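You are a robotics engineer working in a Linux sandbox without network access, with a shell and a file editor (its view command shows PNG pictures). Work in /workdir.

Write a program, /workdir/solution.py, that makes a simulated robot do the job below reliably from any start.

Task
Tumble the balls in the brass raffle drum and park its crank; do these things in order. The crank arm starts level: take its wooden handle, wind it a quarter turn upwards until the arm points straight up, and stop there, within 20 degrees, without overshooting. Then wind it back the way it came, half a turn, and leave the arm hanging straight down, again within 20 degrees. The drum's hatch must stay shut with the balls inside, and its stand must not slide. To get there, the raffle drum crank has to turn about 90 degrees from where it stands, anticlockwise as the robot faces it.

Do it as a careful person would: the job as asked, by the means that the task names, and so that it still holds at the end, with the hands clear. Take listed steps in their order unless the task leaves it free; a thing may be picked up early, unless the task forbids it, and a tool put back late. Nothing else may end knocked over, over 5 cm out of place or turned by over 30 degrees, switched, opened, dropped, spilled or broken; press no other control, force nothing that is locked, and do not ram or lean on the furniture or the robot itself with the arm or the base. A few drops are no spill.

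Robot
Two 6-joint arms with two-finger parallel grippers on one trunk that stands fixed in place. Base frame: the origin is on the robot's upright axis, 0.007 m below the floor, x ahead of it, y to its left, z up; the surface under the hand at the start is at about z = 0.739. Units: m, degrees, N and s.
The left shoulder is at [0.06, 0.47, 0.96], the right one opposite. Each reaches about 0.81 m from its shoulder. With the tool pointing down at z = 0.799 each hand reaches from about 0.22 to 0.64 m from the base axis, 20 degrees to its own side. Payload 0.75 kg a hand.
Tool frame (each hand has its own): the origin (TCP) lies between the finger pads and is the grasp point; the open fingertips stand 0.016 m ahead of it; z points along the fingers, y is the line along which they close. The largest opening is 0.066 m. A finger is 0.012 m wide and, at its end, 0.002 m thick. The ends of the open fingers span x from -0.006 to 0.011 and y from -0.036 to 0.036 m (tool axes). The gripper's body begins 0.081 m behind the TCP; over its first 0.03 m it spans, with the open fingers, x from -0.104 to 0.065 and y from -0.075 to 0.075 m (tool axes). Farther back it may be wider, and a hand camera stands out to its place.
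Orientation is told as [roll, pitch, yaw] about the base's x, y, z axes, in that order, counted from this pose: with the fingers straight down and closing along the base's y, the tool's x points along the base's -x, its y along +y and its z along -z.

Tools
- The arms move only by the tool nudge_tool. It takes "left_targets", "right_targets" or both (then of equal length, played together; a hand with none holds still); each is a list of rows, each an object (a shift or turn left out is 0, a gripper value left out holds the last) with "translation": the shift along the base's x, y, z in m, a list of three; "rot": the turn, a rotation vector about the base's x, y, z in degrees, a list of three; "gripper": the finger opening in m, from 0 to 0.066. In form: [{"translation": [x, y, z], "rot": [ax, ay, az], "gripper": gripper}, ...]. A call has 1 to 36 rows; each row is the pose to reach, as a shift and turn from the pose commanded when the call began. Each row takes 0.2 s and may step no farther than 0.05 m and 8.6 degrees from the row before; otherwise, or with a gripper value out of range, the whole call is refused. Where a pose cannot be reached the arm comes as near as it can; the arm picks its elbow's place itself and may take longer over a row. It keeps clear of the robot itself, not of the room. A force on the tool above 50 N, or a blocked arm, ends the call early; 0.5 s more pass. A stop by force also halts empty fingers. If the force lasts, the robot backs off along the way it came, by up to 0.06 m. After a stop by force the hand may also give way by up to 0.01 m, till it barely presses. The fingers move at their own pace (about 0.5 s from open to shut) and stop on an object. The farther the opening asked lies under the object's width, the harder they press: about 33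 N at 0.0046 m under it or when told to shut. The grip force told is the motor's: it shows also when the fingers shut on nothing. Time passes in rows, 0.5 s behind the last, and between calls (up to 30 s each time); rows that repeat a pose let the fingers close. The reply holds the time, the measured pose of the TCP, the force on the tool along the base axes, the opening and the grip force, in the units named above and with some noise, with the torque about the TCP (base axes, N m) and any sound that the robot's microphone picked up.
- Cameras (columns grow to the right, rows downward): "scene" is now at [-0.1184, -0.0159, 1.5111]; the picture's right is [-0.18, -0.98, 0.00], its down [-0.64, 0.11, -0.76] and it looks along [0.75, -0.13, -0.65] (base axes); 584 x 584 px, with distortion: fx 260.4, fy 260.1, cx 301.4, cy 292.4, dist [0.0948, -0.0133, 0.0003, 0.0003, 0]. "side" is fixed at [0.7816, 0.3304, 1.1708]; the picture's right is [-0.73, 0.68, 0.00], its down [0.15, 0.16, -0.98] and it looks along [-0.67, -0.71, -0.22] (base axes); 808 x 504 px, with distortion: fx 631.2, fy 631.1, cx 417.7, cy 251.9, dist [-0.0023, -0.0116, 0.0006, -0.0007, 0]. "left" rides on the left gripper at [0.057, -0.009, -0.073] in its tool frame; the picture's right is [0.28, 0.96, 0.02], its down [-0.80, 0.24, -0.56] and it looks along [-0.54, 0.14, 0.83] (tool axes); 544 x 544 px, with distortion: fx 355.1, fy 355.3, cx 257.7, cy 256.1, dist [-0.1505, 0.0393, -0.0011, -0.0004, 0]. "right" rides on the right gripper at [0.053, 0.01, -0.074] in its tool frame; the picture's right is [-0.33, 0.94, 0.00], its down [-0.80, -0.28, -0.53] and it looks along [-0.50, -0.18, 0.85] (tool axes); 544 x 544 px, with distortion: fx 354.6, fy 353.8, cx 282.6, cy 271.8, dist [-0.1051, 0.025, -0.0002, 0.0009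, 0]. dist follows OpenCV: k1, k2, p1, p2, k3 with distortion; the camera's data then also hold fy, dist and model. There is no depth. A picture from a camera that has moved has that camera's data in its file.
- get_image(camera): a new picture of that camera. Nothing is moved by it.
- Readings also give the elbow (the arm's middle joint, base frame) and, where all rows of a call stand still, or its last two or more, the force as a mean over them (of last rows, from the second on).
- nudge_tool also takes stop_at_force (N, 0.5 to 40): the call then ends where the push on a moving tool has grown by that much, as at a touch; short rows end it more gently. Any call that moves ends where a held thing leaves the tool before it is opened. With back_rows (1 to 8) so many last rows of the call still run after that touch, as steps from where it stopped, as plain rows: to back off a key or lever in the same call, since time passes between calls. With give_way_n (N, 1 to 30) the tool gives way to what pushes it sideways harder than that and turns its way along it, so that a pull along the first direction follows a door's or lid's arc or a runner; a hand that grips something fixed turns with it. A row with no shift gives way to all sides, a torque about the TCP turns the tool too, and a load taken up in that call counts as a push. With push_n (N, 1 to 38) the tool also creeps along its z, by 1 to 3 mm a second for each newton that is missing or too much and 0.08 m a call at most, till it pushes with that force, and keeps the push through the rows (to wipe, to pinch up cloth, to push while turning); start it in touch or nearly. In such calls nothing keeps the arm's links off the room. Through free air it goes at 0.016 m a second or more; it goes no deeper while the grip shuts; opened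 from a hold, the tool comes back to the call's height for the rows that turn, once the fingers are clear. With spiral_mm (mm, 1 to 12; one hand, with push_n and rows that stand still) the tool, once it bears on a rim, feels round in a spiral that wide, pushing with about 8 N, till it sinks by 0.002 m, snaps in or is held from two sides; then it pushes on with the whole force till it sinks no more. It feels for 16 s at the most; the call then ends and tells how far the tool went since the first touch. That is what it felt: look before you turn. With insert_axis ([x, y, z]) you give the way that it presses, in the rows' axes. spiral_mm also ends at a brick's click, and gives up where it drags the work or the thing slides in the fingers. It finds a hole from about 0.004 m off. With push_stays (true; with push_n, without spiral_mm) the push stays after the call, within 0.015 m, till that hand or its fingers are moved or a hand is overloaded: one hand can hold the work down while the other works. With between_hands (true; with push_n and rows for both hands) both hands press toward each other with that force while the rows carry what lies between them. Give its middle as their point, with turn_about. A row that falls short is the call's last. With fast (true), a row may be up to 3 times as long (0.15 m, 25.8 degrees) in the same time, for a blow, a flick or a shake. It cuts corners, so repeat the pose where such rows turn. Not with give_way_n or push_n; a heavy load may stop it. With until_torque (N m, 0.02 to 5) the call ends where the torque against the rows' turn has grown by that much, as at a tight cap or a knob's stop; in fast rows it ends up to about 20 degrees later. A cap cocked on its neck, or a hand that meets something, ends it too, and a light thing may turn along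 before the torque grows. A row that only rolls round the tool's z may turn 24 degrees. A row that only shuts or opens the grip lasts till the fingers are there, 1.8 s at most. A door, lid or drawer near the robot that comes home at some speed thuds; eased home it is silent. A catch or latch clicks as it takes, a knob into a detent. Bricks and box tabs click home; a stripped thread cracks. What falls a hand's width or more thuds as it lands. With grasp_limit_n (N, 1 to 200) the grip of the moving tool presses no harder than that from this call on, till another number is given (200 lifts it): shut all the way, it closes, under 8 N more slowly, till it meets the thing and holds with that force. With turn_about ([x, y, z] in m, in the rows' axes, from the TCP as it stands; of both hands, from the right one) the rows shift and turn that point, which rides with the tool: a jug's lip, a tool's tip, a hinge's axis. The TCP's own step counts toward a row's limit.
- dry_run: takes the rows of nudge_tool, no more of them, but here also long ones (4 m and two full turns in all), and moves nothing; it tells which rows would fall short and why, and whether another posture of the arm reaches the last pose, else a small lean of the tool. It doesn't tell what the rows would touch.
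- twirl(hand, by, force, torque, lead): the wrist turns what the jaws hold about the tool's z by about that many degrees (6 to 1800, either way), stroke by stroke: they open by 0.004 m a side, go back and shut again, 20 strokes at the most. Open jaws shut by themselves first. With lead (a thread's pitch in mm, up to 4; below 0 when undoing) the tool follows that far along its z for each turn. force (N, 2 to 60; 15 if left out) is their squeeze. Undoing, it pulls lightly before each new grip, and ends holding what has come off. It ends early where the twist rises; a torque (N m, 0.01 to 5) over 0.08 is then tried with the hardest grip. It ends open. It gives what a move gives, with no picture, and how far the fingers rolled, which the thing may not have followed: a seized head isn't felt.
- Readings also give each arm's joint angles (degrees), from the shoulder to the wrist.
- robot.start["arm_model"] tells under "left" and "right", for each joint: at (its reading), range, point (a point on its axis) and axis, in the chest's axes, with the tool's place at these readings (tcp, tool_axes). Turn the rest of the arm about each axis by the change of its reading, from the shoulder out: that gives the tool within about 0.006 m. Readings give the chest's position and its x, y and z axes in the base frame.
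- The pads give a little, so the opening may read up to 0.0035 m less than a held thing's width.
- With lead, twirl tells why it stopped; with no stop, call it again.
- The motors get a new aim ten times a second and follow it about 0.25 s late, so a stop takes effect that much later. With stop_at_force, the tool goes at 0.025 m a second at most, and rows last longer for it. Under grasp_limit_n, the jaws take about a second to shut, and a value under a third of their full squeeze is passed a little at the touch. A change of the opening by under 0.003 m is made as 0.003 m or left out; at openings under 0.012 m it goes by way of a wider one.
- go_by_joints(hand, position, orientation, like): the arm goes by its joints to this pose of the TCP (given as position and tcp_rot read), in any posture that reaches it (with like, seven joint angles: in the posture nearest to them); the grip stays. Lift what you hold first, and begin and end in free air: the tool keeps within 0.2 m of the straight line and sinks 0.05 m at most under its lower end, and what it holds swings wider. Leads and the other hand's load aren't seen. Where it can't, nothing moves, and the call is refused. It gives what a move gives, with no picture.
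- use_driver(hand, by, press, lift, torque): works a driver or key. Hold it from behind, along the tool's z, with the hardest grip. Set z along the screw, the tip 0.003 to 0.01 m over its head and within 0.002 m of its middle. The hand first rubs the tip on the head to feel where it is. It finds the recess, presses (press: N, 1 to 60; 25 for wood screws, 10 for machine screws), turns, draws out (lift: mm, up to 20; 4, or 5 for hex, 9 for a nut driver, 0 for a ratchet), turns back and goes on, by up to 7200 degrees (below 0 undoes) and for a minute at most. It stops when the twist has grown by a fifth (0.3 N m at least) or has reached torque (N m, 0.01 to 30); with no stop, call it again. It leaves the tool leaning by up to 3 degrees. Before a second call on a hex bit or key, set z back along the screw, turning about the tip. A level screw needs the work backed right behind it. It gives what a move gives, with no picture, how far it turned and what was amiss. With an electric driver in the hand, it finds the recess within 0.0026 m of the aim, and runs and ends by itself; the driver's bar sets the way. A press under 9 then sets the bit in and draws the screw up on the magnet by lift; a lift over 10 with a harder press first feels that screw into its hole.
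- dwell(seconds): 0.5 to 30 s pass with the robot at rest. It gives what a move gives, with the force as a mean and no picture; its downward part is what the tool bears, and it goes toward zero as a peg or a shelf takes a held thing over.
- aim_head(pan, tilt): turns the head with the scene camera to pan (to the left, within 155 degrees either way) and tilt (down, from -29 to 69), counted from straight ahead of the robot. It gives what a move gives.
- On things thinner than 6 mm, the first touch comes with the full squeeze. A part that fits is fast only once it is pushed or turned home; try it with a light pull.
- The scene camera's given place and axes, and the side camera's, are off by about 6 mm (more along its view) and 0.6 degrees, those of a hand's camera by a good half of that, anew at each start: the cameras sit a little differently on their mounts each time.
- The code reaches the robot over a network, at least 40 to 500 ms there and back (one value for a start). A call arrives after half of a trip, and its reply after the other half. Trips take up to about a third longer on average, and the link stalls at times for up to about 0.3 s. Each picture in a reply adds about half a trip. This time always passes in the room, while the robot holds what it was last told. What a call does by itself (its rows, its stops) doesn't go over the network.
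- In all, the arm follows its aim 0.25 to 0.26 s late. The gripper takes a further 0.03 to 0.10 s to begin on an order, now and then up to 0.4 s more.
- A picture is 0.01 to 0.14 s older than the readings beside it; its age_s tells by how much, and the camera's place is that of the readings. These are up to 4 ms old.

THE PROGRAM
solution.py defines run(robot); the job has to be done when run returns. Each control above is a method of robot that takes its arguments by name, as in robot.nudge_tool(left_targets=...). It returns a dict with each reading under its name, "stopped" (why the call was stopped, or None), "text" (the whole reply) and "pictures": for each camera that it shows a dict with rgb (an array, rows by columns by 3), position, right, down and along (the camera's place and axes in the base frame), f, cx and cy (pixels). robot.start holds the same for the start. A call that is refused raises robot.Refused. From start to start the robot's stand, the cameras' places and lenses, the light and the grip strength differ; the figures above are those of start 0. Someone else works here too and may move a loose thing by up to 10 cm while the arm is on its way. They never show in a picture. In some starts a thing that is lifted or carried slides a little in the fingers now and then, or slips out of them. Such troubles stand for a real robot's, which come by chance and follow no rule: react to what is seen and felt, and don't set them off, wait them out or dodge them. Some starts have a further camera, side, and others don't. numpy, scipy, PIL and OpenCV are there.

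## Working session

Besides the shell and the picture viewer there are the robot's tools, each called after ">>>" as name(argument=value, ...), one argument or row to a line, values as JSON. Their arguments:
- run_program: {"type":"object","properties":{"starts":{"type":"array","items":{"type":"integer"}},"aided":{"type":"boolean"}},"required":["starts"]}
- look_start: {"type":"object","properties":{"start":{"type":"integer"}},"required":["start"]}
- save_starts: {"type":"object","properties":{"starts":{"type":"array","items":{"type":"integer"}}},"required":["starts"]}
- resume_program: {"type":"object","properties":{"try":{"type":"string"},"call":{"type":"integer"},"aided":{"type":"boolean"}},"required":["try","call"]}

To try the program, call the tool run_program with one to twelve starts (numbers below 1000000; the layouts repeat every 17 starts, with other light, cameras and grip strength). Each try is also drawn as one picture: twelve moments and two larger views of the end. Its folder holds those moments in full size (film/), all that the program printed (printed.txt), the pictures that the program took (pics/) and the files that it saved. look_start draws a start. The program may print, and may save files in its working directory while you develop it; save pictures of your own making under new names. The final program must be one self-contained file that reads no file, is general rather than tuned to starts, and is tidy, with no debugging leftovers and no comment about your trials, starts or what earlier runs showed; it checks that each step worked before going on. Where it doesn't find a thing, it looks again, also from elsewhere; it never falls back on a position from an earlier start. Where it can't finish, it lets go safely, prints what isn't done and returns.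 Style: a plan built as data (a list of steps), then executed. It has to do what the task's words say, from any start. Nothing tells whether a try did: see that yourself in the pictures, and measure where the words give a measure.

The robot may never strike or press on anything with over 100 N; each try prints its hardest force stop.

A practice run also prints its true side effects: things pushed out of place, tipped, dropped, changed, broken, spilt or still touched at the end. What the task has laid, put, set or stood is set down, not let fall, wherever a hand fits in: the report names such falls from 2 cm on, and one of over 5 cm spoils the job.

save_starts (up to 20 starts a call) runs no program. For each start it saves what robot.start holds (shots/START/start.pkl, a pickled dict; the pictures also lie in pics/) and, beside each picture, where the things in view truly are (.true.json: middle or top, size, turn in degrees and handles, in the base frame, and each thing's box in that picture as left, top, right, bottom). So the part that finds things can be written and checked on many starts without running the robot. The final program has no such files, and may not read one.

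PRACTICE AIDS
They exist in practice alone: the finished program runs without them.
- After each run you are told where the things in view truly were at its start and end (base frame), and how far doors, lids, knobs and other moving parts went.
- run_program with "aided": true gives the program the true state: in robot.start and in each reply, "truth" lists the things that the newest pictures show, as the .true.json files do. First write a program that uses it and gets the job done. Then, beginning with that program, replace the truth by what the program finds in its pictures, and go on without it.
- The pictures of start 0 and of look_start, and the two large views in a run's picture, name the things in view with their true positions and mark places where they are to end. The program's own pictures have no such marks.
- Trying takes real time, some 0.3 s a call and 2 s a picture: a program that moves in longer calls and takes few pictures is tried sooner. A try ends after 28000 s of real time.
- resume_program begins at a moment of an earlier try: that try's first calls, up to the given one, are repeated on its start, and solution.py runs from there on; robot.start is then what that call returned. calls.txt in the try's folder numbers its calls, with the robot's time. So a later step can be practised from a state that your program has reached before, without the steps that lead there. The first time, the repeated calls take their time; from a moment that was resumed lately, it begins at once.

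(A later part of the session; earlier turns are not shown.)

>>> run_program(
  starts=[1020,2143,3266,4389,5512,6635,7758,8881,10004,11127,12250,13373],
)

```text
start 1020: the program ran to its end; ended at 146 s after 124 calls; force stops 0; side effects: none; picture: runs/014_start1020/film.png
truly, at the start (base frame, m): raffle drum crank middle [0.513, -0.212, 0.902], turned to 89.7 degrees (shut 0.0, open 360.0); raffle ball middle [0.511, -0.192, 0.83], turned 130.0 degrees; raffle ball middle [0.481, -0.156, 0.831], turned 130.0 degrees; raffle ball middle [0.541, -0.227, 0.83], turned 130.0 degrees; raffle ball middle [0.535, -0.171, 0.849], turned 130.0 degrees; raffle ball middle [0.505, -0.136, 0.849], turned 130.0 degrees; raffle ball middle [0.565, -0.207, 0.849], turned 130.0 degrees; raffle drum hatch middle [0.592, -0.154, 0.901], turned to 0.0 degrees (shut 0.0, open 115.0); raffle ball middle [0.571, -0.262, 0.83], turned 130.0 degrees; raffle ball middle [0.595, -0.242, 0.849], turned 130.0 degrees; die middle [0.372, -0.301, 0.747], turned -145.0 degrees; die middle [0.342, -0.395, 0.747], turned 152.0 degrees; die middle [0.399, -0.402, 0.747], turned 105.0 degrees; die middle [0.448, -0.443, 0.747], turned 61.0 degrees; raffle drum middle [0.526, -0.21, 0.825], turned 130.0 degrees; die middle [0.393, -0.528, 0.747], turned 80.0 degrees
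truly, at the end (base frame, m): raffle drum crank middle [0.521, -0.204, 0.891], turned to 5.1 degrees (shut 0.0, open 360.0); raffle ball middle [0.464, -0.145, 0.84], turned -52.0 degrees; raffle ball middle [0.492, -0.122, 0.837], turned 169.0 degrees; raffle ball middle [0.488, -0.173, 0.84], turned -130.0 degrees; raffle ball middle [0.516, -0.15, 0.837], turned -175.0 degrees; raffle ball middle [0.514, -0.204, 0.84], turned 65.0 degrees; raffle drum hatch middle [0.533, -0.203, 0.988], turned to -0.0 degrees (shut 0.0, open 115.0); raffle ball middle [0.539, -0.178, 0.837], turned 134.0 degrees; die middle [0.372, -0.301, 0.747], turned -145.0 degrees; raffle drum middle [0.526, -0.209, 0.825], turned 130.0 degrees; raffle ball middle [0.578, -0.224, 0.837], turned 48.0 degrees; raffle ball middle [0.606, -0.257, 0.837], turned -42.0 degrees; die middle [0.342, -0.395, 0.747], turned 152.0 degrees; dice cup middle [0.378, -0.604, 0.782], turned 55.0 degrees; die middle [0.399, -0.402, 0.747], turned 105.0 degrees; die middle [0.393, -0.528, 0.747], turned 80.0 degrees
truly, parts that move: raffle drum crank turns from 0 (shut) to 360 (open) degrees: 89.7 at the start, 5.1 to 175 on the way, 5.1 at the end; raffle drum hatch turns from 0 (shut) to 115 (open) degrees: 0 at the start, 0 to 0.2 on the way, -0 at the end
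Done: the crank hangs 5 degrees from straight down.

start 2143: the program ran to its end; ended at 133 s after 118 calls; force stops 0; side effects: none; picture: runs/014_start2143/film.png
truly, at the start (base frame, m): raffle drum crank middle [0.633, -0.105, 0.952], turned to 89.8 degrees (shut 0.0, open 360.0); black rook middle [0.436, -0.757, 0.818], turned -152.0 degrees; black knight middle [0.474, -0.737, 0.823], turned -152.0 degrees; black pawn middle [0.456, -0.796, 0.815], turned -152.0 degrees; black bishop middle [0.513, -0.717, 0.827], turned -152.0 degrees; black pawn middle [0.494, -0.776, 0.815], turned -152.0 degrees; dice cup middle [0.517, -0.53, 0.823], turned 139.0 degrees; black king middle [0.551, -0.697, 0.834], turned -152.0 degrees; die middle [0.442, -0.462, 0.787], turned 98.0 degrees; black pawn middle [0.533, -0.756, 0.815], turned -152.0 degrees
truly, at the end (base frame, m): raffle drum crank middle [0.642, -0.099, 0.94], turned to 5.9 degrees (shut 0.0, open 360.0); raffle ball middle [0.62, -0.007, 0.881], turned 23.0 degrees; raffle ball middle [0.64, -0.038, 0.881], turned -25.0 degrees; raffle ball middle [0.661, -0.068, 0.881], turned 164.0 degrees; raffle drum hatch middle [0.656, -0.098, 1.043], turned to -0.0 degrees (shut 0.0, open 115.0); raffle ball middle [0.688, -0.077, 0.904], turned -36.0 degrees; raffle ball middle [0.686, -0.105, 0.881], turned -8.0 degrees; raffle drum middle [0.647, -0.104, 0.87], turned 124.0 degrees; raffle ball middle [0.707, -0.135, 0.881], turned -33.0 degrees; die middle [0.442, -0.462, 0.787], turned 98.0 degrees; dice cup middle [0.517, -0.53, 0.823], turned 139.0 degrees; raffle ball middle [0.728, -0.165, 0.881], turned -160.0 degrees; raffle ball middle [0.745, -0.153, 0.91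], turned 136.0 degrees; die middle [0.421, -0.31, 0.787], turned 160.0 degrees
truly, parts that move: raffle drum crank turns from 0 (shut) to 360 (open) degrees: 89.8 at the start, 5.8 to 178.3 on the way, 5.9 at the end; raffle drum hatch turns from 0 (shut) to 115 (open) degrees: 0 at the start, 0 to 0.2 on the way, -0 at the end
Done: the crank hangs 6 degrees from straight down.

start 3266: the program ran to its end; ended at 146 s after 118 calls; force stops 0; side effects: none; picture: runs/014_start3266/film.png
truly, at the start (base frame, m): raffle drum crank middle [0.461, -0.154, 0.869], turned to 89.8 degrees (shut 0.0, open 360.0); raffle ball middle [0.462, -0.093, 0.8], turned 100.0 degrees; raffle ball middle [0.469, -0.137, 0.8], turned 100.0 degrees; raffle ball middle [0.492, -0.088, 0.818], turned 100.0 degrees; raffle ball middle [0.5, -0.131, 0.818], turned 100.0 degrees; raffle ball middle [0.477, -0.181, 0.8], turned 100.0 degrees; raffle drum hatch middle [0.555, -0.145, 0.868], turned to 0.0 degrees (shut 0.0, open 115.0); raffle ball middle [0.507, -0.175, 0.818], turned 100.0 degrees; raffle ball middle [0.484, -0.224, 0.8], turned 100.0 degrees; raffle ball middle [0.515, -0.219, 0.818], turned 100.0 degrees; die middle [0.329, -0.278, 0.72], turned -109.0 degrees; raffle drum middle [0.473, -0.159, 0.795], turned 100.0 degrees; die middle [0.334, -0.365, 0.72], turned 180.0 degrees
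truly, at the end (base frame, m): raffle drum crank middle [0.471, -0.152, 0.858], turned to 5.5 degrees (shut 0.0, open 360.0); raffle ball middle [0.491, -0.094, 0.806], turned -179.0 degrees; raffle ball middle [0.512, -0.11, 0.831], turned -8.0 degrees; raffle ball middle [0.497, -0.131, 0.806], turned 135.0 degrees; raffle drum hatch middle [0.482, -0.157, 0.951], turned to -0.0 degrees (shut 0.0, open 115.0); raffle ball middle [0.517, -0.148, 0.83], turned 48.0 degrees; raffle ball middle [0.504, -0.172, 0.806], turned 161.0 degrees; raffle drum middle [0.473, -0.159, 0.795], turned 100.0 degrees; raffle ball middle [0.515, -0.237, 0.806], turned 122.0 degrees; raffle ball middle [0.536, -0.234, 0.836], turned -6.0 degrees; die middle [0.329, -0.278, 0.72], turned -109.0 degrees; dice cup middle [0.333, -0.545, 0.754], turned 39.0 degrees
truly, parts that move: raffle drum crank turns from 0 (shut) to 360 (open) degrees: 89.8 at the start, 5.5 to 178.3 on the way, 5.5 at the end; raffle drum hatch turns from 0 (shut) to 115 (open) degrees: 0 at the start, 0 to 0.2 on the way, -0 at the end
Done: the crank hangs 6 degrees from straight down.

start 4389: the program ran to its end; ended at 129 s after 108 calls; force stops 0; side effects: none; picture: runs/014_start4389/film.png
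truly, at the start (base frame, m): raffle drum crank middle [0.558, -0.174, 0.869], turned to 89.8 degrees (shut 0.0, open 360.0); raffle ball middle [0.547, -0.102, 0.815], turned 133.0 degrees; raffle ball middle [0.556, -0.155, 0.798], turned 133.0 degrees; die middle [0.403, -0.316, 0.718], turned -165.0 degrees; raffle ball middle [0.586, -0.188, 0.798], turned 133.0 degrees; die middle [0.405, -0.367, 0.718], turned 108.0 degrees; raffle ball middle [0.525, -0.122, 0.798], turned 133.0 degrees; raffle ball middle [0.577, -0.135, 0.815], turned 133.0 degrees; raffle ball middle [0.617, -0.221, 0.798], turned 133.0 degrees; raffle ball middle [0.608, -0.168, 0.815], turned 133.0 degrees; raffle ball middle [0.638, -0.201, 0.814], turned 133.0 degrees; raffle drum hatch middle [0.633, -0.114, 0.868], turned to 0.0 degrees (shut 0.0, open 115.0); die middle [0.499, -0.367, 0.718], turned -156.0 degrees; die middle [0.372, -0.461, 0.718], turned 52.0 degrees; die middle [0.46, -0.466, 0.718], turned 145.0 degrees; raffle drum middle [0.571, -0.171, 0.794], turned 133.0 degrees
truly, at the end (base frame, m): raffle drum crank middle [0.565, -0.167, 0.858], turned to 7.0 degrees (shut 0.0, open 360.0); raffle ball middle [0.532, -0.088, 0.803], turned 48.0 degrees; raffle ball middle [0.555, -0.113, 0.803], turned 94.0 degrees; raffle ball middle [0.582, -0.128, 0.816], turned 57.0 degrees; raffle drum hatch middle [0.579, -0.163, 0.952], turned to -0.0 degrees (shut 0.0, open 115.0); raffle ball middle [0.595, -0.157, 0.803], turned -137.0 degrees; raffle drum middle [0.571, -0.171, 0.794], turned 133.0 degrees; raffle ball middle [0.618, -0.181, 0.803], turned -18.0 degrees; die middle [0.403, -0.316, 0.718], turned -165.0 degrees; raffle ball middle [0.641, -0.179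, 0.828], turned 162.0 degrees; raffle ball middle [0.665, -0.203, 0.83], turned 88.0 degrees; raffle ball middle [0.65, -0.216, 0.803], turned 149.0 degrees; die middle [0.405, -0.367, 0.718], turned 108.0 degrees; die middle [0.499, -0.367, 0.718], turned -156.0 degrees
truly, parts that move: raffle drum crank turns from 0 (shut) to 360 (open) degrees: 89.8 at the start, 6.9 to 175.5 on the way, 7 at the end; raffle drum hatch turns from 0 (shut) to 115 (open) degrees: 0 at the start, 0 to 0.2 on the way, -0 at the end
Done: the crank hangs 7 degrees from straight down.

start 5512: the program ran to its end; ended at 110 s after 106 calls; force stops 0; side effects: none; picture: runs/014_start5512/film.png
truly, at the start (base frame, m): raffle drum crank middle [0.565, -0.106, 0.991], turned to 89.8 degrees (shut 0.0, open 360.0); raffle ball middle [0.537, -0.042, 0.91], turned 125.0 degrees; raffle ball middle [0.564, -0.023, 0.929], turned 125.0 degrees; raffle ball middle [0.566, -0.084, 0.91], turned 125.0 degrees; raffle ball middle [0.593, -0.065, 0.929], turned 125.0 degrees; raffle ball middle [0.595, -0.126, 0.91], turned 125.0 degrees; raffle ball middle [0.622, -0.108, 0.929], turned 125.0 degrees; die middle [0.418, -0.287, 0.82], turned -114.0 degrees; raffle drum hatch middle [0.659, -0.051, 0.99], turned to 0.0 degrees (shut 0.0, open 115.0); raffle ball middle [0.624, -0.169, 0.91], turned 125.0 degrees; raffle ball middle [0.651, -0.15, 0.929], turned 125.0 degrees
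truly, at the end (base frame, m): raffle drum crank middle [0.575, -0.1, 0.979], turned to 3.4 degrees (shut 0.0, open 360.0); raffle ball middle [0.553, -0.003, 0.919], turned -153.0 degrees; raffle ball middle [0.58, -0.041, 0.919], turned -109.0 degrees; raffle ball middle [0.572, -0.078, 0.92], turned 131.0 degrees; raffle drum hatch middle [0.586, -0.101, 1.087], turned to -0.0 degrees (shut 0.0, open 115.0); raffle ball middle [0.609, -0.084, 0.919], turned -90.0 degrees; raffle drum middle [0.58, -0.105, 0.906], turned 125.0 degrees; raffle ball middle [0.609, -0.122, 0.92], turned 129.0 degrees; die middle [0.425, -0.48, 0.82], turned 150.0 degrees; raffle ball middle [0.645, -0.135, 0.919], turned 128.0 degrees; die middle [0.418, -0.367, 0.82], turned 167.0 degrees; die middle [0.458, -0.412, 0.82], turned 167.0 degrees; dice cup middle [0.516, -0.557, 0.859], turned 112.0 degrees; die middle [0.418, -0.287, 0.82], turned -114.0 degrees; raffle ball middle [0.666, -0.167, 0.919], turned 157.0 degrees; die middle [0.506, -0.383, 0.82], turned 154.0 degrees
truly, parts that move: raffle drum crank turns from 0 (shut) to 360 (open) degrees: 89.8 at the start, 3.4 to 175 on the way, 3.4 at the end; raffle drum hatch turns from 0 (shut) to 115 (open) degrees: 0 at the start, 0 to 0.2 on the way, -0 at the end
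Done: the crank hangs 4 degrees from straight down.

start 6635: the program ran to its end; ended at 121 s after 114 calls; force stops 0; side effects: none; picture: runs/014_start6635/film.png
truly, at the start (base frame, m): raffle drum crank middle [0.705, 0.218, 0.985], turned to 89.7 degrees (shut 0.0, open 360.0)
truly, at the end (base frame, m): raffle drum crank middle [0.714, 0.226, 0.973], turned to 5.2 degrees (shut 0.0, open 360.0); raffle ball middle [0.716, 0.312, 0.944], turned -76.0 degrees; raffle ball middle [0.713, 0.282, 0.914], turned 83.0 degrees; raffle ball middle [0.743, 0.278, 0.944], turned 42.0 degrees; raffle drum hatch middle [0.727, 0.227, 1.081], turned to -0.0 degrees (shut 0.0, open 115.0); raffle ball middle [0.739, 0.248, 0.914], turned 175.0 degrees; raffle ball middle [0.772, 0.23, 0.935], turned 155.0 degrees; raffle drum middle [0.719, 0.221, 0.9], turned 128.0 degrees; raffle ball middle [0.781, 0.194, 0.914], turned -172.0 degrees; raffle ball middle [0.813, 0.17, 0.929], turned 132.0 degrees
truly, parts that move: raffle drum crank turns from 0 (shut) to 360 (open) degrees: 89.7 at the start, 5 to 176.4 on the way, 5.2 at the end; raffle drum hatch turns from 0 (shut) to 115 (open) degrees: 0 at the start, 0 to 0.2 on the way, -0 at the end
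Done: the crank hangs 5 degrees from straight down.

start 7758: the program ran to its end; ended at 127 s after 104 calls; force stops 0; side effects: none; picture: runs/014_start7758/film.png
truly, at the start (base frame, m): raffle drum crank middle [0.598, 0.186, 0.992], turned to 89.8 degrees (shut 0.0, open 360.0)
truly, at the end (base frame, m): raffle drum crank middle [0.609, 0.188, 0.98], turned to 4.2 degrees (shut 0.0, open 360.0); raffle ball middle [0.635, 0.283, 0.919], turned 69.0 degrees; raffle ball middle [0.656, 0.285, 0.95], turned 128.0 degrees; raffle ball middle [0.645, 0.248, 0.928], turned -87.0 degrees; raffle ball middle [0.643, 0.212, 0.919], turned -96.0 degrees; raffle drum hatch middle [0.619, 0.181, 1.087], turned to -0.0 degrees (shut 0.0, open 115.0); raffle ball middle [0.647, 0.175, 0.919], turned 172.0 degrees; raffle drum middle [0.611, 0.18, 0.907], turned 96.0 degrees; raffle ball middle [0.664, 0.15, 0.941], turned -178.0 degrees; raffle ball middle [0.652, 0.123, 0.919], turned 124.0 degrees; raffle ball middle [0.656, 0.086, 0.919], turned 118.0 degrees
truly, parts that move: raffle drum crank turns from 0 (shut) to 360 (open) degrees: 89.8 at the start, 4.2 to 174.7 on the way, 4.2 at the end; raffle drum hatch turns from 0 (shut) to 115 (open) degrees: 0 at the start, 0 to 0.2 on the way, -0 at the end
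Done: the crank hangs 4 degrees from straight down.

start 8881: the program ran to its end; ended at 115 s after 110 calls; force stops 0; side effects: none; picture: runs/014_start8881/film.png
truly, at the start (base frame, m): raffle drum crank middle [0.579, -0.14, 0.904], turned to 89.8 degrees (shut 0.0, open 360.0); die middle [0.408, -0.277, 0.748], turned 154.0 degrees; die middle [0.436, -0.199, 0.748], turned -122.0 degrees; raffle ball middle [0.553, -0.067, 0.851], turned 145.0 degrees; raffle ball middle [0.573, -0.12, 0.832], turned 145.0 degrees; die middle [0.45, -0.319, 0.748], turned 146.0 degrees; raffle ball middle [0.591, -0.094, 0.851], turned 145.0 degrees; raffle ball middle [0.611, -0.148, 0.832], turned 145.0 degrees; die middle [0.427, -0.401, 0.748], turned 92.0 degrees; die middle [0.512, -0.318, 0.748], turned 176.0 degrees; raffle ball middle [0.629, -0.121, 0.851], turned 145.0 degrees; raffle drum hatch middle [0.642, -0.063, 0.903], turned to 0.0 degrees (shut 0.0, open 115.0); raffle ball middle [0.649, -0.174, 0.832], turned 145.0 degrees; dice cup middle [0.502, -0.462, 0.789], turned 35.0 degrees; raffle ball middle [0.667, -0.148, 0.851], turned 145.0 degrees; raffle drum middle [0.591, -0.134, 0.826], turned 145.0 degrees
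truly, at the end (base frame, m): raffle drum crank middle [0.585, -0.131, 0.893], turned to 4.0 degrees (shut 0.0, open 360.0); raffle ball middle [0.537, -0.057, 0.839], turned 165.0 degrees; raffle ball middle [0.57, -0.07, 0.852], turned 56.0 degrees; die middle [0.436, -0.199, 0.748], turned -122.0 degrees; raffle drum hatch middle [0.596, -0.128, 0.991], turned to -0.0 degrees (shut 0.0, open 115.0); raffle ball middle [0.593, -0.096, 0.839], turned -135.0 degrees; die middle [0.408, -0.277, 0.748], turned 154.0 degrees; raffle ball middle [0.619, -0.092, 0.866], turned -79.0 degrees; raffle ball middle [0.624, -0.118, 0.839], turned 154.0 degrees; raffle drum middle [0.591, -0.134, 0.826], turned 145.0 degrees; raffle ball middle [0.649, -0.114, 0.866], turned -163.0 degrees; die middle [0.45, -0.319, 0.748], turned 146.0 degrees; raffle ball middle [0.654, -0.14, 0.839], turned 68.0 degrees; die middle [0.512, -0.318, 0.748], turned 176.0 degrees; raffle ball middle [0.687, -0.153, 0.851], turned -4.0 degrees; die middle [0.427, -0.401, 0.748], turned 92.0 degrees
truly, parts that move: raffle drum crank turns from 0 (shut) to 360 (open) degrees: 89.8 at the start, 4 to 176.7 on the way, 4 at the end; raffle drum hatch turns from 0 (shut) to 115 (open) degrees: 0 at the start, 0 to 0.2 on the way, -0 at the end
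Done: the crank hangs 4 degrees from straight down.

start 10004: the program ran to its end; ended at 108 s after 104 calls; force stops 0; side effects: none; picture: runs/014_start10004/film.png
truly, at the start (base frame, m): raffle drum crank middle [0.615, -0.069, 0.868], turned to 89.8 degrees (shut 0.0, open 360.0); black pawn middle [0.515, -0.642, 0.745], turned 168.0 degrees; black rook middle [0.524, -0.601, 0.745], turned 168.0 degrees; black pawn middle [0.556, -0.651, 0.745], turned 168.0 degrees; white pawn middle [0.471, -0.846, 0.745], turned -12.0 degrees; black knight middle [0.564, -0.61, 0.749], turned 168.0 degrees; white pawn middle [0.512, -0.855, 0.745], turned -12.0 degrees; black pawn middle [0.596, -0.66, 0.745], turned 168.0 degrees; black bishop middle [0.605, -0.619, 0.751], turned 168.0 degrees; dice cup middle [0.539, -0.471, 0.752], turned 45.0 degrees; white pawn middle [0.553, -0.864, 0.745], turned -12.0 degrees; black pawn middle [0.637, -0.668, 0.745], turned 168.0 degrees; black king middle [0.646, -0.628, 0.76], turned 168.0 degrees; raffle ball middle [0.623, -0.008, 0.798], turned 93.0 degrees; white rook middle [0.508, -0.936, 0.745], turned 2.0 degrees; raffle ball middle [0.654, -0.006, 0.816], turned 93.0 degrees
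truly, at the end (base frame, m): raffle drum crank middle [0.625, -0.069, 0.857], turned to 4.8 degrees (shut 0.0, open 360.0); raffle ball middle [0.651, 0.013, 0.804], turned 85.0 degrees; raffle ball middle [0.666, -0.013, 0.824], turned 20.0 degrees; raffle ball middle [0.654, -0.04, 0.804], turned 47.0 degrees; raffle drum hatch middle [0.635, -0.075, 0.952], turned to -0.0 degrees (shut 0.0, open 115.0); raffle ball middle [0.671, -0.062, 0.827], turned -32.0 degrees; raffle ball middle [0.657, -0.085, 0.804], turned -175.0 degrees; raffle drum middle [0.626, -0.075, 0.793], turned 93.0 degrees; raffle ball middle [0.675, -0.104, 0.829], turned -49.0 degrees; raffle ball middle [0.659, -0.124, 0.804], turned 78.0 degrees; raffle ball middle [0.662, -0.16, 0.804], turned -14.0 degrees
truly, parts that move: raffle drum crank turns from 0 (shut) to 360 (open) degrees: 89.8 at the start, 4.8 to 175.7 on the way, 4.8 at the end; raffle drum hatch turns from 0 (shut) to 115 (open) degrees: 0 at the start, 0 to 0.2 on the way, -0 at the end
Done: the crank hangs 5 degrees from straight down.

start 11127: the program ran to its end; ended at 130 s after 122 calls; force stops 0; side effects: none; picture: runs/014_start11127/film.png
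truly, at the start (base frame, m): raffle drum crank middle [0.671, 0.287, 1.0], turned to 89.8 degrees (shut 0.0, open 360.0); raffle ball middle [0.639, 0.351, 0.919], turned 126.0 degrees
truly, at the end (base frame, m): raffle drum crank middle [0.679, 0.294, 0.987], turned to 5.9 degrees (shut 0.0, open 360.0); raffle ball middle [0.675, 0.356, 0.926], turned -169.0 degrees; raffle ball middle [0.699, 0.324, 0.926], turned -161.0 degrees; raffle drum hatch middle [0.694, 0.295, 1.095], turned to -0.0 degrees (shut 0.0, open 115.0); raffle ball middle [0.727, 0.32, 0.954], turned 166.0 degrees; raffle ball middle [0.723, 0.292, 0.926], turned -89.0 degrees; raffle drum middle [0.685, 0.288, 0.914], turned 127.0 degrees; raffle ball middle [0.746, 0.26, 0.926], turned -132.0 degrees; raffle ball middle [0.775, 0.256, 0.954], turned -87.0 degrees; raffle ball middle [0.77, 0.228, 0.926], turned 74.0 degrees
truly, parts that move: raffle drum crank turns from 0 (shut) to 360 (open) degrees: 89.8 at the start, 5.9 to 174.1 on the way, 5.9 at the end; raffle drum hatch turns from 0 (shut) to 115 (open) degrees: 0 at the start, 0 to 0.2 on the way, -0 at the end
Done: the crank hangs 6 degrees from straight down.

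start 12250: the program ran to its end; ended at 179 s after 116 calls; force stops 0; side effects: none; picture: runs/014_start12250/film.png
truly, at the start (base frame, m): raffle drum crank middle [0.663, -0.107, 0.968], turned to 89.8 degrees (shut 0.0, open 360.0); black rook middle [0.462, -0.681, 0.834], turned -168.0 degrees; black pawn middle [0.473, -0.729, 0.829], turned -168.0 degrees; black knight middle [0.509, -0.671, 0.838], turned -168.0 degrees; dice cup middle [0.487, -0.496, 0.845], turned 83.0 degrees; black pawn middle [0.52, -0.718, 0.829], turned -168.0 degrees; black bishop middle [0.557, -0.661, 0.84], turned -168.0 degrees; raffle ball middle [0.64, -0.03, 0.909], turned 140.0 degrees
truly, at the end (base frame, m): raffle drum crank middle [0.67, -0.099, 0.956], turned to 5.2 degrees (shut 0.0, open 360.0); raffle ball middle [0.624, -0.016, 0.898], turned 57.0 degrees; die middle [0.499, -0.155, 0.802], turned 146.0 degrees; raffle ball middle [0.653, -0.041, 0.898], turned -15.0 degrees; raffle drum hatch middle [0.683, -0.095, 1.06], turned to -0.0 degrees (shut 0.0, open 115.0); raffle ball middle [0.692, -0.073, 0.898], turned -112.0 degrees; die middle [0.511, -0.227, 0.802], turned 175.0 degrees; raffle ball middle [0.721, -0.076, 0.922], turned -26.0 degrees; raffle drum middle [0.676, -0.103, 0.886], turned 140.0 degrees; raffle ball middle [0.729, -0.105, 0.898], turned 124.0 degrees; dice cup middle [0.487, -0.496, 0.845], turned 83.0 degrees; die middle [0.567, -0.285, 0.802], turned 134.0 degrees; raffle ball middle [0.76, -0.11, 0.92], turned 55.0 degrees; die middle [0.446, -0.378, 0.802], turned 40.0 degrees; raffle ball middle [0.77, -0.139, 0.898], turned 64.0 degrees; die middle [0.531, -0.346, 0.802], turned 146.0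 degrees
truly, parts that move: raffle drum crank turns from 0 (shut) to 360 (open) degrees: 89.8 at the start, 5.1 to 175.3 on the way, 5.2 at the end; raffle drum hatch turns from 0 (shut) to 115 (open) degrees: 0 at the start, 0 to 0.2 on the way, -0 at the end
Done: the crank hangs 5 degrees from straight down.

start 13373: the program ran to its end; ended at 128 s after 108 calls; force stops 0; side effects: none; picture: runs/014_start13373/film.png
truly, at the start (base frame, m): raffle drum crank middle [0.656, -0.029, 0.983], turned to 89.8 degrees (shut 0.0, open 360.0); dice cup middle [0.505, -0.508, 0.849], turned 37.0 degrees; die middle [0.543, -0.416, 0.812], turned 45.0 degrees; die middle [0.491, -0.309, 0.812], turned -172.0 degrees; die middle [0.482, -0.259, 0.812], turned -161.0 degrees; black rook middle [0.562, -0.638, 0.846], turned 176.0 degrees
truly, at the end (base frame, m): raffle drum crank middle [0.667, -0.03, 0.97], turned to 3.9 degrees (shut 0.0, open 360.0); raffle ball middle [0.675, 0.052, 0.914], turned -66.0 degrees; raffle ball middle [0.715, 0.051, 0.911], turned 80.0 degrees; raffle ball middle [0.706, -0.011, 0.911], turned -100.0 degrees; raffle drum hatch middle [0.674, -0.038, 1.078], turned to -0.0 degrees (shut 0.0, open 115.0); raffle ball middle [0.7, -0.051, 0.911], turned -157.0 degrees; raffle drum middle [0.667, -0.037, 0.898], turned 82.0 degrees; raffle ball middle [0.654, -0.09, 0.914], turned -93.0 degrees; raffle ball middle [0.694, -0.091, 0.911], turned -98.0 degrees; dice cup middle [0.505, -0.508, 0.849], turned 37.0 degrees; raffle ball middle [0.648, -0.134, 0.914], turned -124.0 degrees; raffle ball middle [0.688, -0.131, 0.911], turned 159.0 degrees; die middle [0.491, -0.309, 0.812], turned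 -172.0 degrees
truly, parts that move: raffle drum crank turns from 0 (shut) to 360 (open) degrees: 89.8 at the start, 3.9 to 174.6 on the way, 3.9 at the end; raffle drum hatch turns from 0 (shut) to 115 (open) degrees: 0 at the start, 0 to 0.2 on the way, -0 at the end
Done: the crank hangs 4 degrees from straight down.
```

>>> run_program(
  starts=[14496,15619,16742,17865,18988,170015,340003,510014,680016,850012,935000,765013],
)

```text
start 14496: the program ran to its end; ended at 113 s after 110 calls; force stops 0; side effects: none; picture: runs/015_start14496/film.png
truly, at the start (base frame, m): raffle drum crank middle [0.613, -0.175, 0.958], turned to 89.8 degrees (shut 0.0, open 360.0); dice cup middle [0.384, -0.635, 0.831], turned 85.0 degrees; die middle [0.472, -0.537, 0.791], turned 114.0 degrees; die middle [0.398, -0.423, 0.791], turned 124.0 degrees
truly, at the end (base frame, m): raffle drum crank middle [0.624, -0.174, 0.946], turned to 6.3 degrees (shut 0.0, open 360.0); raffle ball middle [0.65, -0.12, 0.887], turned 170.0 degrees; raffle ball middle [0.673, -0.118, 0.919], turned -69.0 degrees; raffle ball middle [0.662, -0.156, 0.897], turned 152.0 degrees; raffle drum hatch middle [0.638, -0.179, 1.051], turned to -0.0 degrees (shut 0.0, open 115.0); raffle ball middle [0.66, -0.194, 0.887], turned 78.0 degrees; raffle drum middle [0.626, -0.181, 0.875], turned 97.0 degrees; raffle ball middle [0.665, -0.233, 0.887], turned 104.0 degrees; dice cup middle [0.384, -0.635, 0.831], turned 85.0 degrees; die middle [0.398, -0.423, 0.791], turned 124.0 degrees; die middle [0.369, -0.373, 0.791], turned 139.0 degrees; raffle ball middle [0.67, -0.272, 0.887], turned 110.0 degrees; die middle [0.465, -0.397, 0.791], turned 164.0 degrees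; die middle [0.472, -0.537, 0.791], turned 114.0 degrees; die middle [0.499, -0.49, 0.791], turned 172.0 degrees
truly, parts that move: raffle drum crank turns from 0 (shut) to 360 (open) degrees: 89.8 at the start, 6.2 to 174.9 on the way, 6.3 at the end; raffle drum hatch turns from 0 (shut) to 115 (open) degrees: 0 at the start, 0 to 0.3 on the way, -0 at the end
Done: the crank hangs 7 degrees from straight down.

start 15619: the program ran to its end; ended at 130 s after 104 calls; force stops 0; side effects: none; picture: runs/015_start15619/film.png
truly, at the start (base frame, m): raffle drum crank middle [0.656, 0.419, 0.978], turned to 89.7 degrees (shut 0.0, open 360.0); raffle ball middle [0.664, 0.385, 0.901], turned 81.0 degrees; raffle ball middle [0.672, 0.435, 0.901], turned 81.0 degrees; raffle ball middle [0.656, 0.335, 0.901], turned 81.0 degrees; raffle ball middle [0.678, 0.485, 0.902], turned 81.0 degrees; raffle ball middle [0.7, 0.379, 0.922], turned 81.0 degrees; raffle ball middle [0.708, 0.429, 0.922], turned 81.0 degrees; raffle ball middle [0.692, 0.33, 0.922], turned 81.0 degrees; raffle ball middle [0.715, 0.479, 0.921], turned 81.0 degrees; raffle drum hatch middle [0.761, 0.395, 0.977], turned to 0.0 degrees (shut 0.0, open 115.0)
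truly, at the end (base frame, m): raffle drum crank middle [0.668, 0.417, 0.966], turned to 5.1 degrees (shut 0.0, open 360.0); raffle ball middle [0.715, 0.499, 0.908], turned -16.0 degrees; raffle ball middle [0.739, 0.495, 0.942], turned -161.0 degrees; raffle ball middle [0.708, 0.458, 0.908], turned 46.0 degrees; raffle ball middle [0.732, 0.454, 0.942], turned 144.0 degrees; raffle drum hatch middle [0.677, 0.409, 1.072], turned to -0.0 degrees (shut 0.0, open 115.0); raffle ball middle [0.721, 0.414, 0.936], turned -159.0 degrees; raffle ball middle [0.698, 0.394, 0.908], turned 82.0 degrees; raffle drum middle [0.667, 0.41, 0.894], turned 81.0 degrees; raffle ball middle [0.691, 0.352, 0.908], turned -77.0 degrees; raffle ball middle [0.684, 0.311, 0.908], turned -136.0 degrees
truly, parts that move: raffle drum crank turns from 0 (shut) to 360 (open) degrees: 89.7 at the start, 5.1 to 174 on the way, 5.1 at the end; raffle drum hatch turns from 0 (shut) to 115 (open) degrees: 0 at the start, 0 to 0.2 on the way, -0 at the end
Done: the crank hangs 7 degrees from straight down.

start 16742: the program ran to its end; ended at 153 s after 124 calls; force stops 0; side effects: none; picture: runs/015_start16742/film.png
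truly, at the start (base frame, m): raffle drum crank middle [0.537, 0.341, 0.874], turned to 89.9 degrees (shut 0.0, open 360.0); raffle ball middle [0.532, 0.414, 0.818], turned 126.0 degrees; raffle ball middle [0.509, 0.397, 0.802], turned 126.0 degrees; raffle drum hatch middle [0.618, 0.392, 0.873], turned to 0.0 degrees (shut 0.0, open 115.0); raffle ball middle [0.559, 0.377, 0.818], turned 126.0 degrees; raffle ball middle [0.536, 0.36, 0.802], turned 126.0 degrees; raffle ball middle [0.586, 0.341, 0.818], turned 126.0 degrees; raffle ball middle [0.563, 0.324, 0.802], turned 126.0 degrees; raffle ball middle [0.613, 0.304, 0.818], turned 126.0 degrees; raffle ball middle [0.59, 0.287, 0.802], turned 126.0 degrees; raffle drum middle [0.55, 0.342, 0.798], turned 126.0 degrees
truly, at the end (base frame, m): raffle drum crank middle [0.545, 0.347, 0.863], turned to 5.6 degrees (shut 0.0, open 360.0); raffle ball middle [0.521, 0.431, 0.808], turned -1.0 degrees; raffle ball middle [0.545, 0.425, 0.83], turned 117.0 degrees; raffle ball middle [0.544, 0.4, 0.808], turned 122.0 degrees; raffle drum hatch middle [0.557, 0.348, 0.958], turned to -0.0 degrees (shut 0.0, open 115.0); raffle ball middle [0.564, 0.373, 0.808], turned 84.0 degrees; raffle ball middle [0.588, 0.367, 0.83], turned -77.0 degrees; raffle ball middle [0.587, 0.342, 0.808], turned 39.0 degrees; raffle drum middle [0.55, 0.342, 0.798], turned 126.0 degrees; raffle ball middle [0.606, 0.315, 0.808], turned 122.0 degrees; raffle ball middle [0.626, 0.289, 0.808], turned 166.0 degrees
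truly, parts that move: raffle drum crank turns from 0 (shut) to 360 (open) degrees: 89.9 at the start, 5.6 to 174.7 on the way, 5.6 at the end; raffle drum hatch turns from 0 (shut) to 115 (open) degrees: 0 at the start, 0 to 0.2 on the way, -0 at the end
Done: the crank hangs 5 degrees from straight down.

start 17865: the program ran to its end; ended at 119 s after 104 calls; force stops 0; side effects: none; picture: runs/015_start17865/film.png
truly, at the start (base frame, m): raffle drum crank middle [0.669, -0.06, 0.909], turned to 89.8 degrees (shut 0.0, open 360.0); die middle [0.489, -0.151, 0.753], turned -177.0 degrees; die middle [0.491, -0.262, 0.753], turned 148.0 degrees
truly, at the end (base frame, m): raffle drum crank middle [0.679, -0.056, 0.898], turned to 3.5 degrees (shut 0.0, open 360.0); raffle ball middle [0.691, 0.002, 0.843], turned 94.0 degrees; raffle ball middle [0.712, -0.007, 0.868], turned 157.0 degrees; raffle ball middle [0.703, -0.029, 0.843], turned 30.0 degrees; raffle drum hatch middle [0.688, -0.06, 0.996], turned to -0.0 degrees (shut 0.0, open 115.0); raffle ball middle [0.725, -0.044, 0.864], turned 54.0 degrees; raffle drum middle [0.682, -0.062, 0.832], turned 112.0 degrees; raffle ball middle [0.721, -0.07, 0.843], turned -17.0 degrees; die middle [0.489, -0.151, 0.753], turned -177.0 degrees; raffle ball middle [0.734, -0.102, 0.843], turned -92.0 degrees; raffle ball middle [0.747, -0.133, 0.843], turned 137.0 degrees; die middle [0.563, -0.203, 0.753], turned -159.0 degrees
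truly, parts that move: raffle drum crank turns from 0 (shut) to 360 (open) degrees: 89.8 at the start, 3.5 to 177.8 on the way, 3.5 at the end; raffle drum hatch turns from 0 (shut) to 115 (open) degrees: 0 at the start, 0 to 0.2 on the way, -0 at the end
Done: the crank hangs 4 degrees from straight down.

start 18988: the program ran to its end; ended at 133 s after 116 calls; force stops 0; side effects: none; picture: runs/015_start18988/film.png
truly, at the start (base frame, m): raffle drum crank middle [0.659, -0.028, 0.884], turned to 89.8 degrees (shut 0.0, open 360.0); die middle [0.477, -0.184, 0.73], turned -136.0 degrees; die middle [0.502, -0.252, 0.73], turned 100.0 degrees
truly, at the end (base frame, m): raffle drum crank middle [0.669, -0.027, 0.873], turned to 4.2 degrees (shut 0.0, open 360.0); raffle ball middle [0.697, 0.055, 0.821], turned -25.0 degrees; raffle ball middle [0.699, 0.018, 0.82], turned -42.0 degrees; raffle ball middle [0.718, 0.0, 0.847], turned 56.0 degrees; raffle drum hatch middle [0.678, -0.034, 0.97], turned to -0.0 degrees (shut 0.0, open 115.0); raffle ball middle [0.701, -0.02, 0.82], turned 36.0 degrees; raffle ball middle [0.714, -0.051, 0.837], turned -77.0 degrees; raffle drum middle [0.67, -0.034, 0.808], turned 93.0 degrees; raffle ball middle [0.704, -0.083, 0.82], turned 28.0 degrees; raffle ball middle [0.723, -0.101, 0.847], turned -138.0 degrees; raffle ball middle [0.706, -0.12, 0.82], turned -55.0 degrees
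truly, parts that move: raffle drum crank turns from 0 (shut) to 360 (open) degrees: 89.8 at the start, 4.2 to 174.5 on the way, 4.2 at the end; raffle drum hatch turns from 0 (shut) to 115 (open) degrees: 0 at the start, 0 to 0.2 on the way, -0 at the end
Done: the crank hangs 5 degrees from straight down.

start 170015: the program ran to its end; ended at 200 s after 134 calls; force stops 0; side effects: none; picture: runs/015_start170015/film.png
truly, at the start (base frame, m): raffle drum crank middle [0.669, -0.06, 0.909], turned to 89.8 degrees (shut 0.0, open 360.0); black pawn middle [0.585, -0.622, 0.782], turned -170.0 degrees; black rook middle [0.577, -0.577, 0.784], turned -170.0 degrees; white pawn middle [0.582, -0.843, 0.782], turned 6.0 degrees; black pawn middle [0.63, -0.614, 0.782], turned -170.0 degrees; black knight middle [0.623, -0.569, 0.789], turned -170.0 degrees; white rook middle [0.587, -0.889, 0.784], turned 6.0 degrees; white pawn middle [0.628, -0.838, 0.782], turned 6.0 degrees; dice cup middle [0.6, -0.455, 0.794], turned 113.0 degrees; black bishop middle [0.668, -0.561, 0.792], turned -170.0 degrees; black pawn middle [0.676, -0.607, 0.782], turned -170.0 degrees; white knight middle [0.633, -0.884, 0.789], turned 6.0 degrees
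truly, at the end (base frame, m): raffle drum crank middle [0.678, -0.056, 0.898], turned to 6.2 degrees (shut 0.0, open 360.0); raffle ball middle [0.688, 0.001, 0.842], turned 89.0 degrees; raffle ball middle [0.701, -0.03, 0.842], turned 95.0 degrees; raffle drum hatch middle [0.692, -0.058, 0.995], turned to -0.0 degrees (shut 0.0, open 115.0); raffle ball middle [0.723, -0.04, 0.865], turned 49.0 degrees; raffle ball middle [0.711, -0.062, 0.842], turned 87.0 degrees; raffle drum middle [0.682, -0.062, 0.832], turned 112.0 degrees; raffle ball middle [0.726, -0.093, 0.842], turned -57.0 degrees; die middle [0.489, -0.151, 0.753], turned -177.0 degrees; raffle ball middle [0.749, -0.108, 0.862], turned 2.0 degrees; raffle ball middle [0.744, -0.134, 0.842], turned -134.0 degrees; die middle [0.563, -0.203, 0.753], turned -159.0 degrees
truly, parts that move: raffle drum crank turns from 0 (shut) to 360 (open) degrees: 89.8 at the start, 6.2 to 178 on the way, 6.2 at the end; raffle drum hatch turns from 0 (shut) to 115 (open) degrees: 0 at the start, 0 to 0.2 on the way, -0 at the end
Trying to find the crank: it found no way there; nothing moved.
Done: the crank hangs 6 degrees from straight down.

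start 340003: the program ran to its end; ended at 130 s after 120 calls; force stops 0; side effects: none; picture: runs/015_start340003/film.png
truly, at the start (base frame, m): raffle drum crank middle [0.558, -0.174, 0.869], turned to 89.8 degrees (shut 0.0, open 360.0); raffle ball middle [0.525, -0.121, 0.798], turned 133.0 degrees; die middle [0.403, -0.316, 0.718], turned -165.0 degrees; raffle ball middle [0.556, -0.154, 0.798], turned 133.0 degrees; raffle ball middle [0.547, -0.101, 0.814], turned 133.0 degrees; raffle ball middle [0.577, -0.135, 0.814], turned 133.0 degrees; die middle [0.405, -0.367, 0.718], turned 108.0 degrees; raffle ball middle [0.586, -0.187, 0.798], turned 133.0 degrees; raffle ball middle [0.608, -0.168, 0.814], turned 133.0 degrees; raffle drum hatch middle [0.633, -0.114, 0.868], turned to 0.0 degrees (shut 0.0, open 115.0); raffle ball middle [0.617, -0.22, 0.798], turned 133.0 degrees; raffle ball middle [0.638, -0.201, 0.814], turned 133.0 degrees; die middle [0.499, -0.367, 0.718], turned -156.0 degrees; die middle [0.372, -0.461, 0.718], turned 52.0 degrees; raffle drum middle [0.571, -0.171, 0.794], turned 133.0 degrees; die middle [0.46, -0.466, 0.718], turned 145.0 degrees
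truly, at the end (base frame, m): raffle drum crank middle [0.567, -0.165, 0.858], turned to 6.0 degrees (shut 0.0, open 360.0); raffle ball middle [0.543, -0.078, 0.819], turned 148.0 degrees; raffle ball middle [0.553, -0.106, 0.804], turned 140.0 degrees; raffle ball middle [0.577, -0.107, 0.827], turned -90.0 degrees; raffle ball middle [0.576, -0.131, 0.804], turned 152.0 degrees; raffle drum hatch middle [0.579, -0.163, 0.952], turned to -0.0 degrees (shut 0.0, open 115.0); raffle ball middle [0.602, -0.138, 0.824], turned -43.0 degrees; raffle ball middle [0.606, -0.165, 0.804], turned -153.0 degrees; raffle drum middle [0.572, -0.169, 0.794], turned 132.0 degrees; die middle [0.403, -0.316, 0.718], turned -165.0 degrees; raffle ball middle [0.629, -0.189, 0.804], turned -84.0 degrees; raffle ball middle [0.652, -0.214, 0.804], turned -151.0 degrees; die middle [0.405, -0.367, 0.718], turned 108.0 degrees; die middle [0.499, -0.367, 0.718], turned -156.0 degrees
truly, parts that move: raffle drum crank turns from 0 (shut) to 360 (open) degrees: 89.8 at the start, 6 to 174.5 on the way, 6 at the end; raffle drum hatch turns from 0 (shut) to 115 (open) degrees: 0 at the start, 0 to 0.2 on the way, -0 at the end
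Done: the crank hangs 6 degrees from straight down.

start 510014: the program ran to its end; ended at 127 s after 112 calls; force stops 0; side effects: none; picture: runs/015_start510014/film.png
truly, at the start (base frame, m): raffle drum crank middle [0.537, 0.341, 0.874], turned to 89.8 degrees (shut 0.0, open 360.0); die middle [0.509, 0.119, 0.722], turned -115.0 degrees; raffle ball middle [0.509, 0.397, 0.802], turned 126.0 degrees; raffle ball middle [0.532, 0.414, 0.818], turned 126.0 degrees; die middle [0.55, 0.013, 0.722], turned 176.0 degrees; raffle ball middle [0.536, 0.36, 0.802], turned 126.0 degrees; raffle ball middle [0.559, 0.377, 0.818], turned 126.0 degrees; raffle drum hatch middle [0.618, 0.392, 0.873], turned to 0.0 degrees (shut 0.0, open 115.0); raffle ball middle [0.563, 0.324, 0.802], turned 126.0 degrees; raffle ball middle [0.586, 0.341, 0.818], turned 126.0 degrees
truly, at the end (base frame, m): raffle drum crank middle [0.545, 0.347, 0.863], turned to 4.6 degrees (shut 0.0, open 360.0); raffle ball middle [0.522, 0.431, 0.809], turned 75.0 degrees; raffle ball middle [0.541, 0.405, 0.809], turned 144.0 degrees; raffle ball middle [0.561, 0.378, 0.809], turned 144.0 degrees; raffle drum hatch middle [0.556, 0.347, 0.958], turned to -0.0 degrees (shut 0.0, open 115.0); raffle ball middle [0.586, 0.365, 0.826], turned -113.0 degrees; raffle ball middle [0.581, 0.337, 0.809], turned -127.0 degrees; raffle drum middle [0.549, 0.342, 0.798], turned 126.0 degrees; raffle ball middle [0.607, 0.34, 0.83], turned 50.0 degrees; raffle ball middle [0.605, 0.315, 0.809], turned 143.0 degrees; raffle ball middle [0.626, 0.289, 0.809], turned 29.0 degrees
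truly, parts that move: raffle drum crank turns from 0 (shut) to 360 (open) degrees: 89.8 at the start, 4.6 to 176.9 on the way, 4.6 at the end; raffle drum hatch turns from 0 (shut) to 115 (open) degrees: 0 at the start, 0 to 0.2 on the way, -0 at the end
Done: the crank hangs 5 degrees from straight down.

start 680016: the program ran to its end; ended at 124 s after 114 calls; force stops 0; side effects: none; picture: runs/015_start680016/film.png
truly, at the start (base frame, m): raffle drum crank middle [0.659, -0.028, 0.884], turned to 89.8 degrees (shut 0.0, open 360.0); die middle [0.477, -0.184, 0.73], turned -136.0 degrees; die middle [0.502, -0.252, 0.73], turned 100.0 degrees; raffle ball middle [0.667, 0.035, 0.813], turned 93.0 degrees
truly, at the end (base frame, m): raffle drum crank middle [0.669, -0.027, 0.873], turned to 5.6 degrees (shut 0.0, open 360.0); raffle ball middle [0.707, 0.056, 0.837], turned 112.0 degrees; raffle ball middle [0.696, 0.025, 0.82], turned -54.0 degrees; raffle ball middle [0.718, 0.013, 0.848], turned 34.0 degrees; raffle drum hatch middle [0.68, -0.034, 0.97], turned to -0.0 degrees (shut 0.0, open 115.0); raffle ball middle [0.702, -0.012, 0.825], turned -105.0 degrees; raffle ball middle [0.7, -0.049, 0.82], turned -97.0 degrees; raffle drum middle [0.67, -0.034, 0.808], turned 93.0 degrees; raffle ball middle [0.709, -0.084, 0.829], turned -57.0 degrees; raffle ball middle [0.704, -0.12, 0.82], turned 44.0 degrees; raffle ball middle [0.726, -0.119, 0.85], turned -45.0 degrees
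truly, parts that move: raffle drum crank turns from 0 (shut) to 360 (open) degrees: 89.8 at the start, 5.6 to 175.1 on the way, 5.6 at the end; raffle drum hatch turns from 0 (shut) to 115 (open) degrees: 0 at the start, 0 to 0.2 on the way, -0 at the end
Done: the crank hangs 5 degrees from straight down.

start 850012: the program ran to its end; ended at 130 s after 108 calls; force stops 0; side effects: none; picture: runs/015_start850012/film.png
truly, at the start (base frame, m): raffle drum crank middle [0.613, -0.175, 0.958], turned to 89.8 degrees (shut 0.0, open 360.0); dice cup middle [0.384, -0.635, 0.831], turned 85.0 degrees; die middle [0.472, -0.537, 0.791], turned 114.0 degrees; die middle [0.398, -0.423, 0.791], turned 124.0 degrees
truly, at the end (base frame, m): raffle drum crank middle [0.624, -0.173, 0.946], turned to 4.8 degrees (shut 0.0, open 360.0); raffle ball middle [0.652, -0.119, 0.888], turned 41.0 degrees; raffle ball middle [0.664, -0.155, 0.898], turned -67.0 degrees; raffle drum hatch middle [0.635, -0.179, 1.051], turned to -0.0 degrees (shut 0.0, open 115.0); raffle ball middle [0.661, -0.193, 0.888], turned 99.0 degrees; raffle drum middle [0.626, -0.18, 0.875], turned 97.0 degrees; raffle ball middle [0.683, -0.21, 0.916], turned -101.0 degrees; raffle ball middle [0.666, -0.232, 0.888], turned 160.0 degrees; dice cup middle [0.384, -0.635, 0.831], turned 85.0 degrees; die middle [0.398, -0.423, 0.791], turned 124.0 degrees; die middle [0.369, -0.373, 0.791], turned 139.0 degrees; raffle ball middle [0.671, -0.271, 0.888], turned 164.0 degrees; raffle ball middle [0.693, -0.267, 0.92], turned -162.0 degrees; die middle [0.465, -0.397, 0.791], turned 164.0 degrees; die middle [0.472, -0.537, 0.791], turned 114.0 degrees; die middle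 [0.499, -0.49, 0.791], turned 172.0 degrees
truly, parts that move: raffle drum crank turns from 0 (shut) to 360 (open) degrees: 89.8 at the start, 4.8 to 176.6 on the way, 4.8 at the end; raffle drum hatch turns from 0 (shut) to 115 (open) degrees: 0 at the start, 0 to 0.2 on the way, -0 at the end
Done: the crank hangs 5 degrees from straight down.

start 935000: the program ran to its end; ended at 165 s after 120 calls; force stops 0; side effects: none; picture: runs/015_start935000/film.png
truly, at the start (base frame, m): raffle drum crank middle [0.513, -0.212, 0.902], turned to 89.8 degrees (shut 0.0, open 360.0); raffle ball middle [0.567, -0.265, 0.833], turned 130.0 degrees; raffle ball middle [0.541, -0.227, 0.83], turned 130.0 degrees; raffle ball middle [0.509, -0.194, 0.832], turned 130.0 degrees; raffle ball middle [0.565, -0.207, 0.849], turned 130.0 degrees; raffle ball middle [0.593, -0.244, 0.848], turned 130.0 degrees; raffle ball middle [0.534, -0.172, 0.848], turned 130.0 degrees; raffle drum hatch middle [0.592, -0.154, 0.901], turned to 0.0 degrees (shut 0.0, open 115.0); raffle ball middle [0.481, -0.156, 0.83], turned 130.0 degrees; raffle ball middle [0.505, -0.136, 0.849], turned 130.0 degrees; die middle [0.399, -0.402, 0.747], turned 105.0 degrees; die middle [0.372, -0.301, 0.747], turned -145.0 degrees; die middle [0.342, -0.395, 0.747], turned 152.0 degrees; die middle [0.448, -0.443, 0.747], turned 61.0 degrees; raffle drum middle [0.526, -0.21, 0.825], turned 130.0 degrees; die middle [0.393, -0.528, 0.747], turned 80.0 degrees
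truly, at the end (base frame, m): raffle drum crank middle [0.521, -0.205, 0.891], turned to 5.8 degrees (shut 0.0, open 360.0); raffle ball middle [0.491, -0.123, 0.837], turned 131.0 degrees; raffle ball middle [0.515, -0.151, 0.837], turned 33.0 degrees; raffle drum hatch middle [0.534, -0.203, 0.988], turned to -0.0 degrees (shut 0.0, open 115.0); raffle ball middle [0.539, -0.179, 0.837], turned 44.0 degrees; die middle [0.372, -0.301, 0.747], turned -145.0 degrees; raffle ball middle [0.562, -0.207, 0.837], turned -177.0 degrees; raffle drum middle [0.526, -0.209, 0.825], turned 130.0 degrees; raffle ball middle [0.598, -0.217, 0.866], turned -125.0 degrees; raffle ball middle [0.586, -0.235, 0.837], turned 171.0 degrees; raffle ball middle [0.614, -0.251, 0.853], turned 58.0 degrees; die middle [0.342, -0.395, 0.747], turned 152.0 degrees; die middle [0.399, -0.402, 0.747], turned 105.0 degrees; dice cup middle [0.378, -0.604, 0.782], turned 55.0 degrees; die middle [0.393, -0.528, 0.747], turned 80.0 degrees
truly, parts that move: raffle drum crank turns from 0 (shut) to 360 (open) degrees: 89.8 at the start, 5.8 to 176.2 on the way, 5.8 at the end; raffle drum hatch turns from 0 (shut) to 115 (open) degrees: 0 at the start, 0 to 0.2 on the way, -0 at the end
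Done: the crank hangs 6 degrees from straight down.

start 765013: the program ran to its end; ended at 111 s after 108 calls; force stops 0; side effects: none; picture: runs/015_start765013/film.png
truly, at the start (base frame, m): raffle drum crank middle [0.656, 0.419, 0.978], turned to 89.7 degrees (shut 0.0, open 360.0); raffle ball middle [0.656, 0.386, 0.905], turned 81.0 degrees; raffle ball middle [0.672, 0.435, 0.901], turned 81.0 degrees; raffle ball middle [0.656, 0.335, 0.901], turned 81.0 degrees; raffle ball middle [0.68, 0.485, 0.901], turned 81.0 degrees
truly, at the end (base frame, m): raffle drum crank middle [0.668, 0.417, 0.966], turned to 4.4 degrees (shut 0.0, open 360.0); raffle ball middle [0.674, 0.506, 0.911], turned 66.0 degrees; raffle ball middle [0.716, 0.499, 0.908], turned -72.0 degrees; raffle ball middle [0.67, 0.443, 0.911], turned -36.0 degrees; raffle ball middle [0.709, 0.458, 0.908], turned -165.0 degrees; raffle drum hatch middle [0.676, 0.409, 1.072], turned to -0.0 degrees (shut 0.0, open 115.0); raffle ball middle [0.702, 0.416, 0.908], turned 164.0 degrees; raffle ball middle [0.671, 0.388, 0.91], turned 105.0 degrees; raffle drum middle [0.668, 0.41, 0.894], turned 81.0 degrees; raffle ball middle [0.692, 0.352, 0.908], turned 116.0 degrees; raffle ball middle [0.685, 0.31, 0.908], turned -118.0 degrees
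truly, parts that move: raffle drum crank turns from 0 (shut) to 360 (open) degrees: 89.7 at the start, 4.4 to 174.9 on the way, 4.4 at the end; raffle drum hatch turns from 0 (shut) to 115 (open) degrees: 0 at the start, 0 to 0.2 on the way, -0 at the end
Done: the crank hangs 5 degrees from straight down.
```

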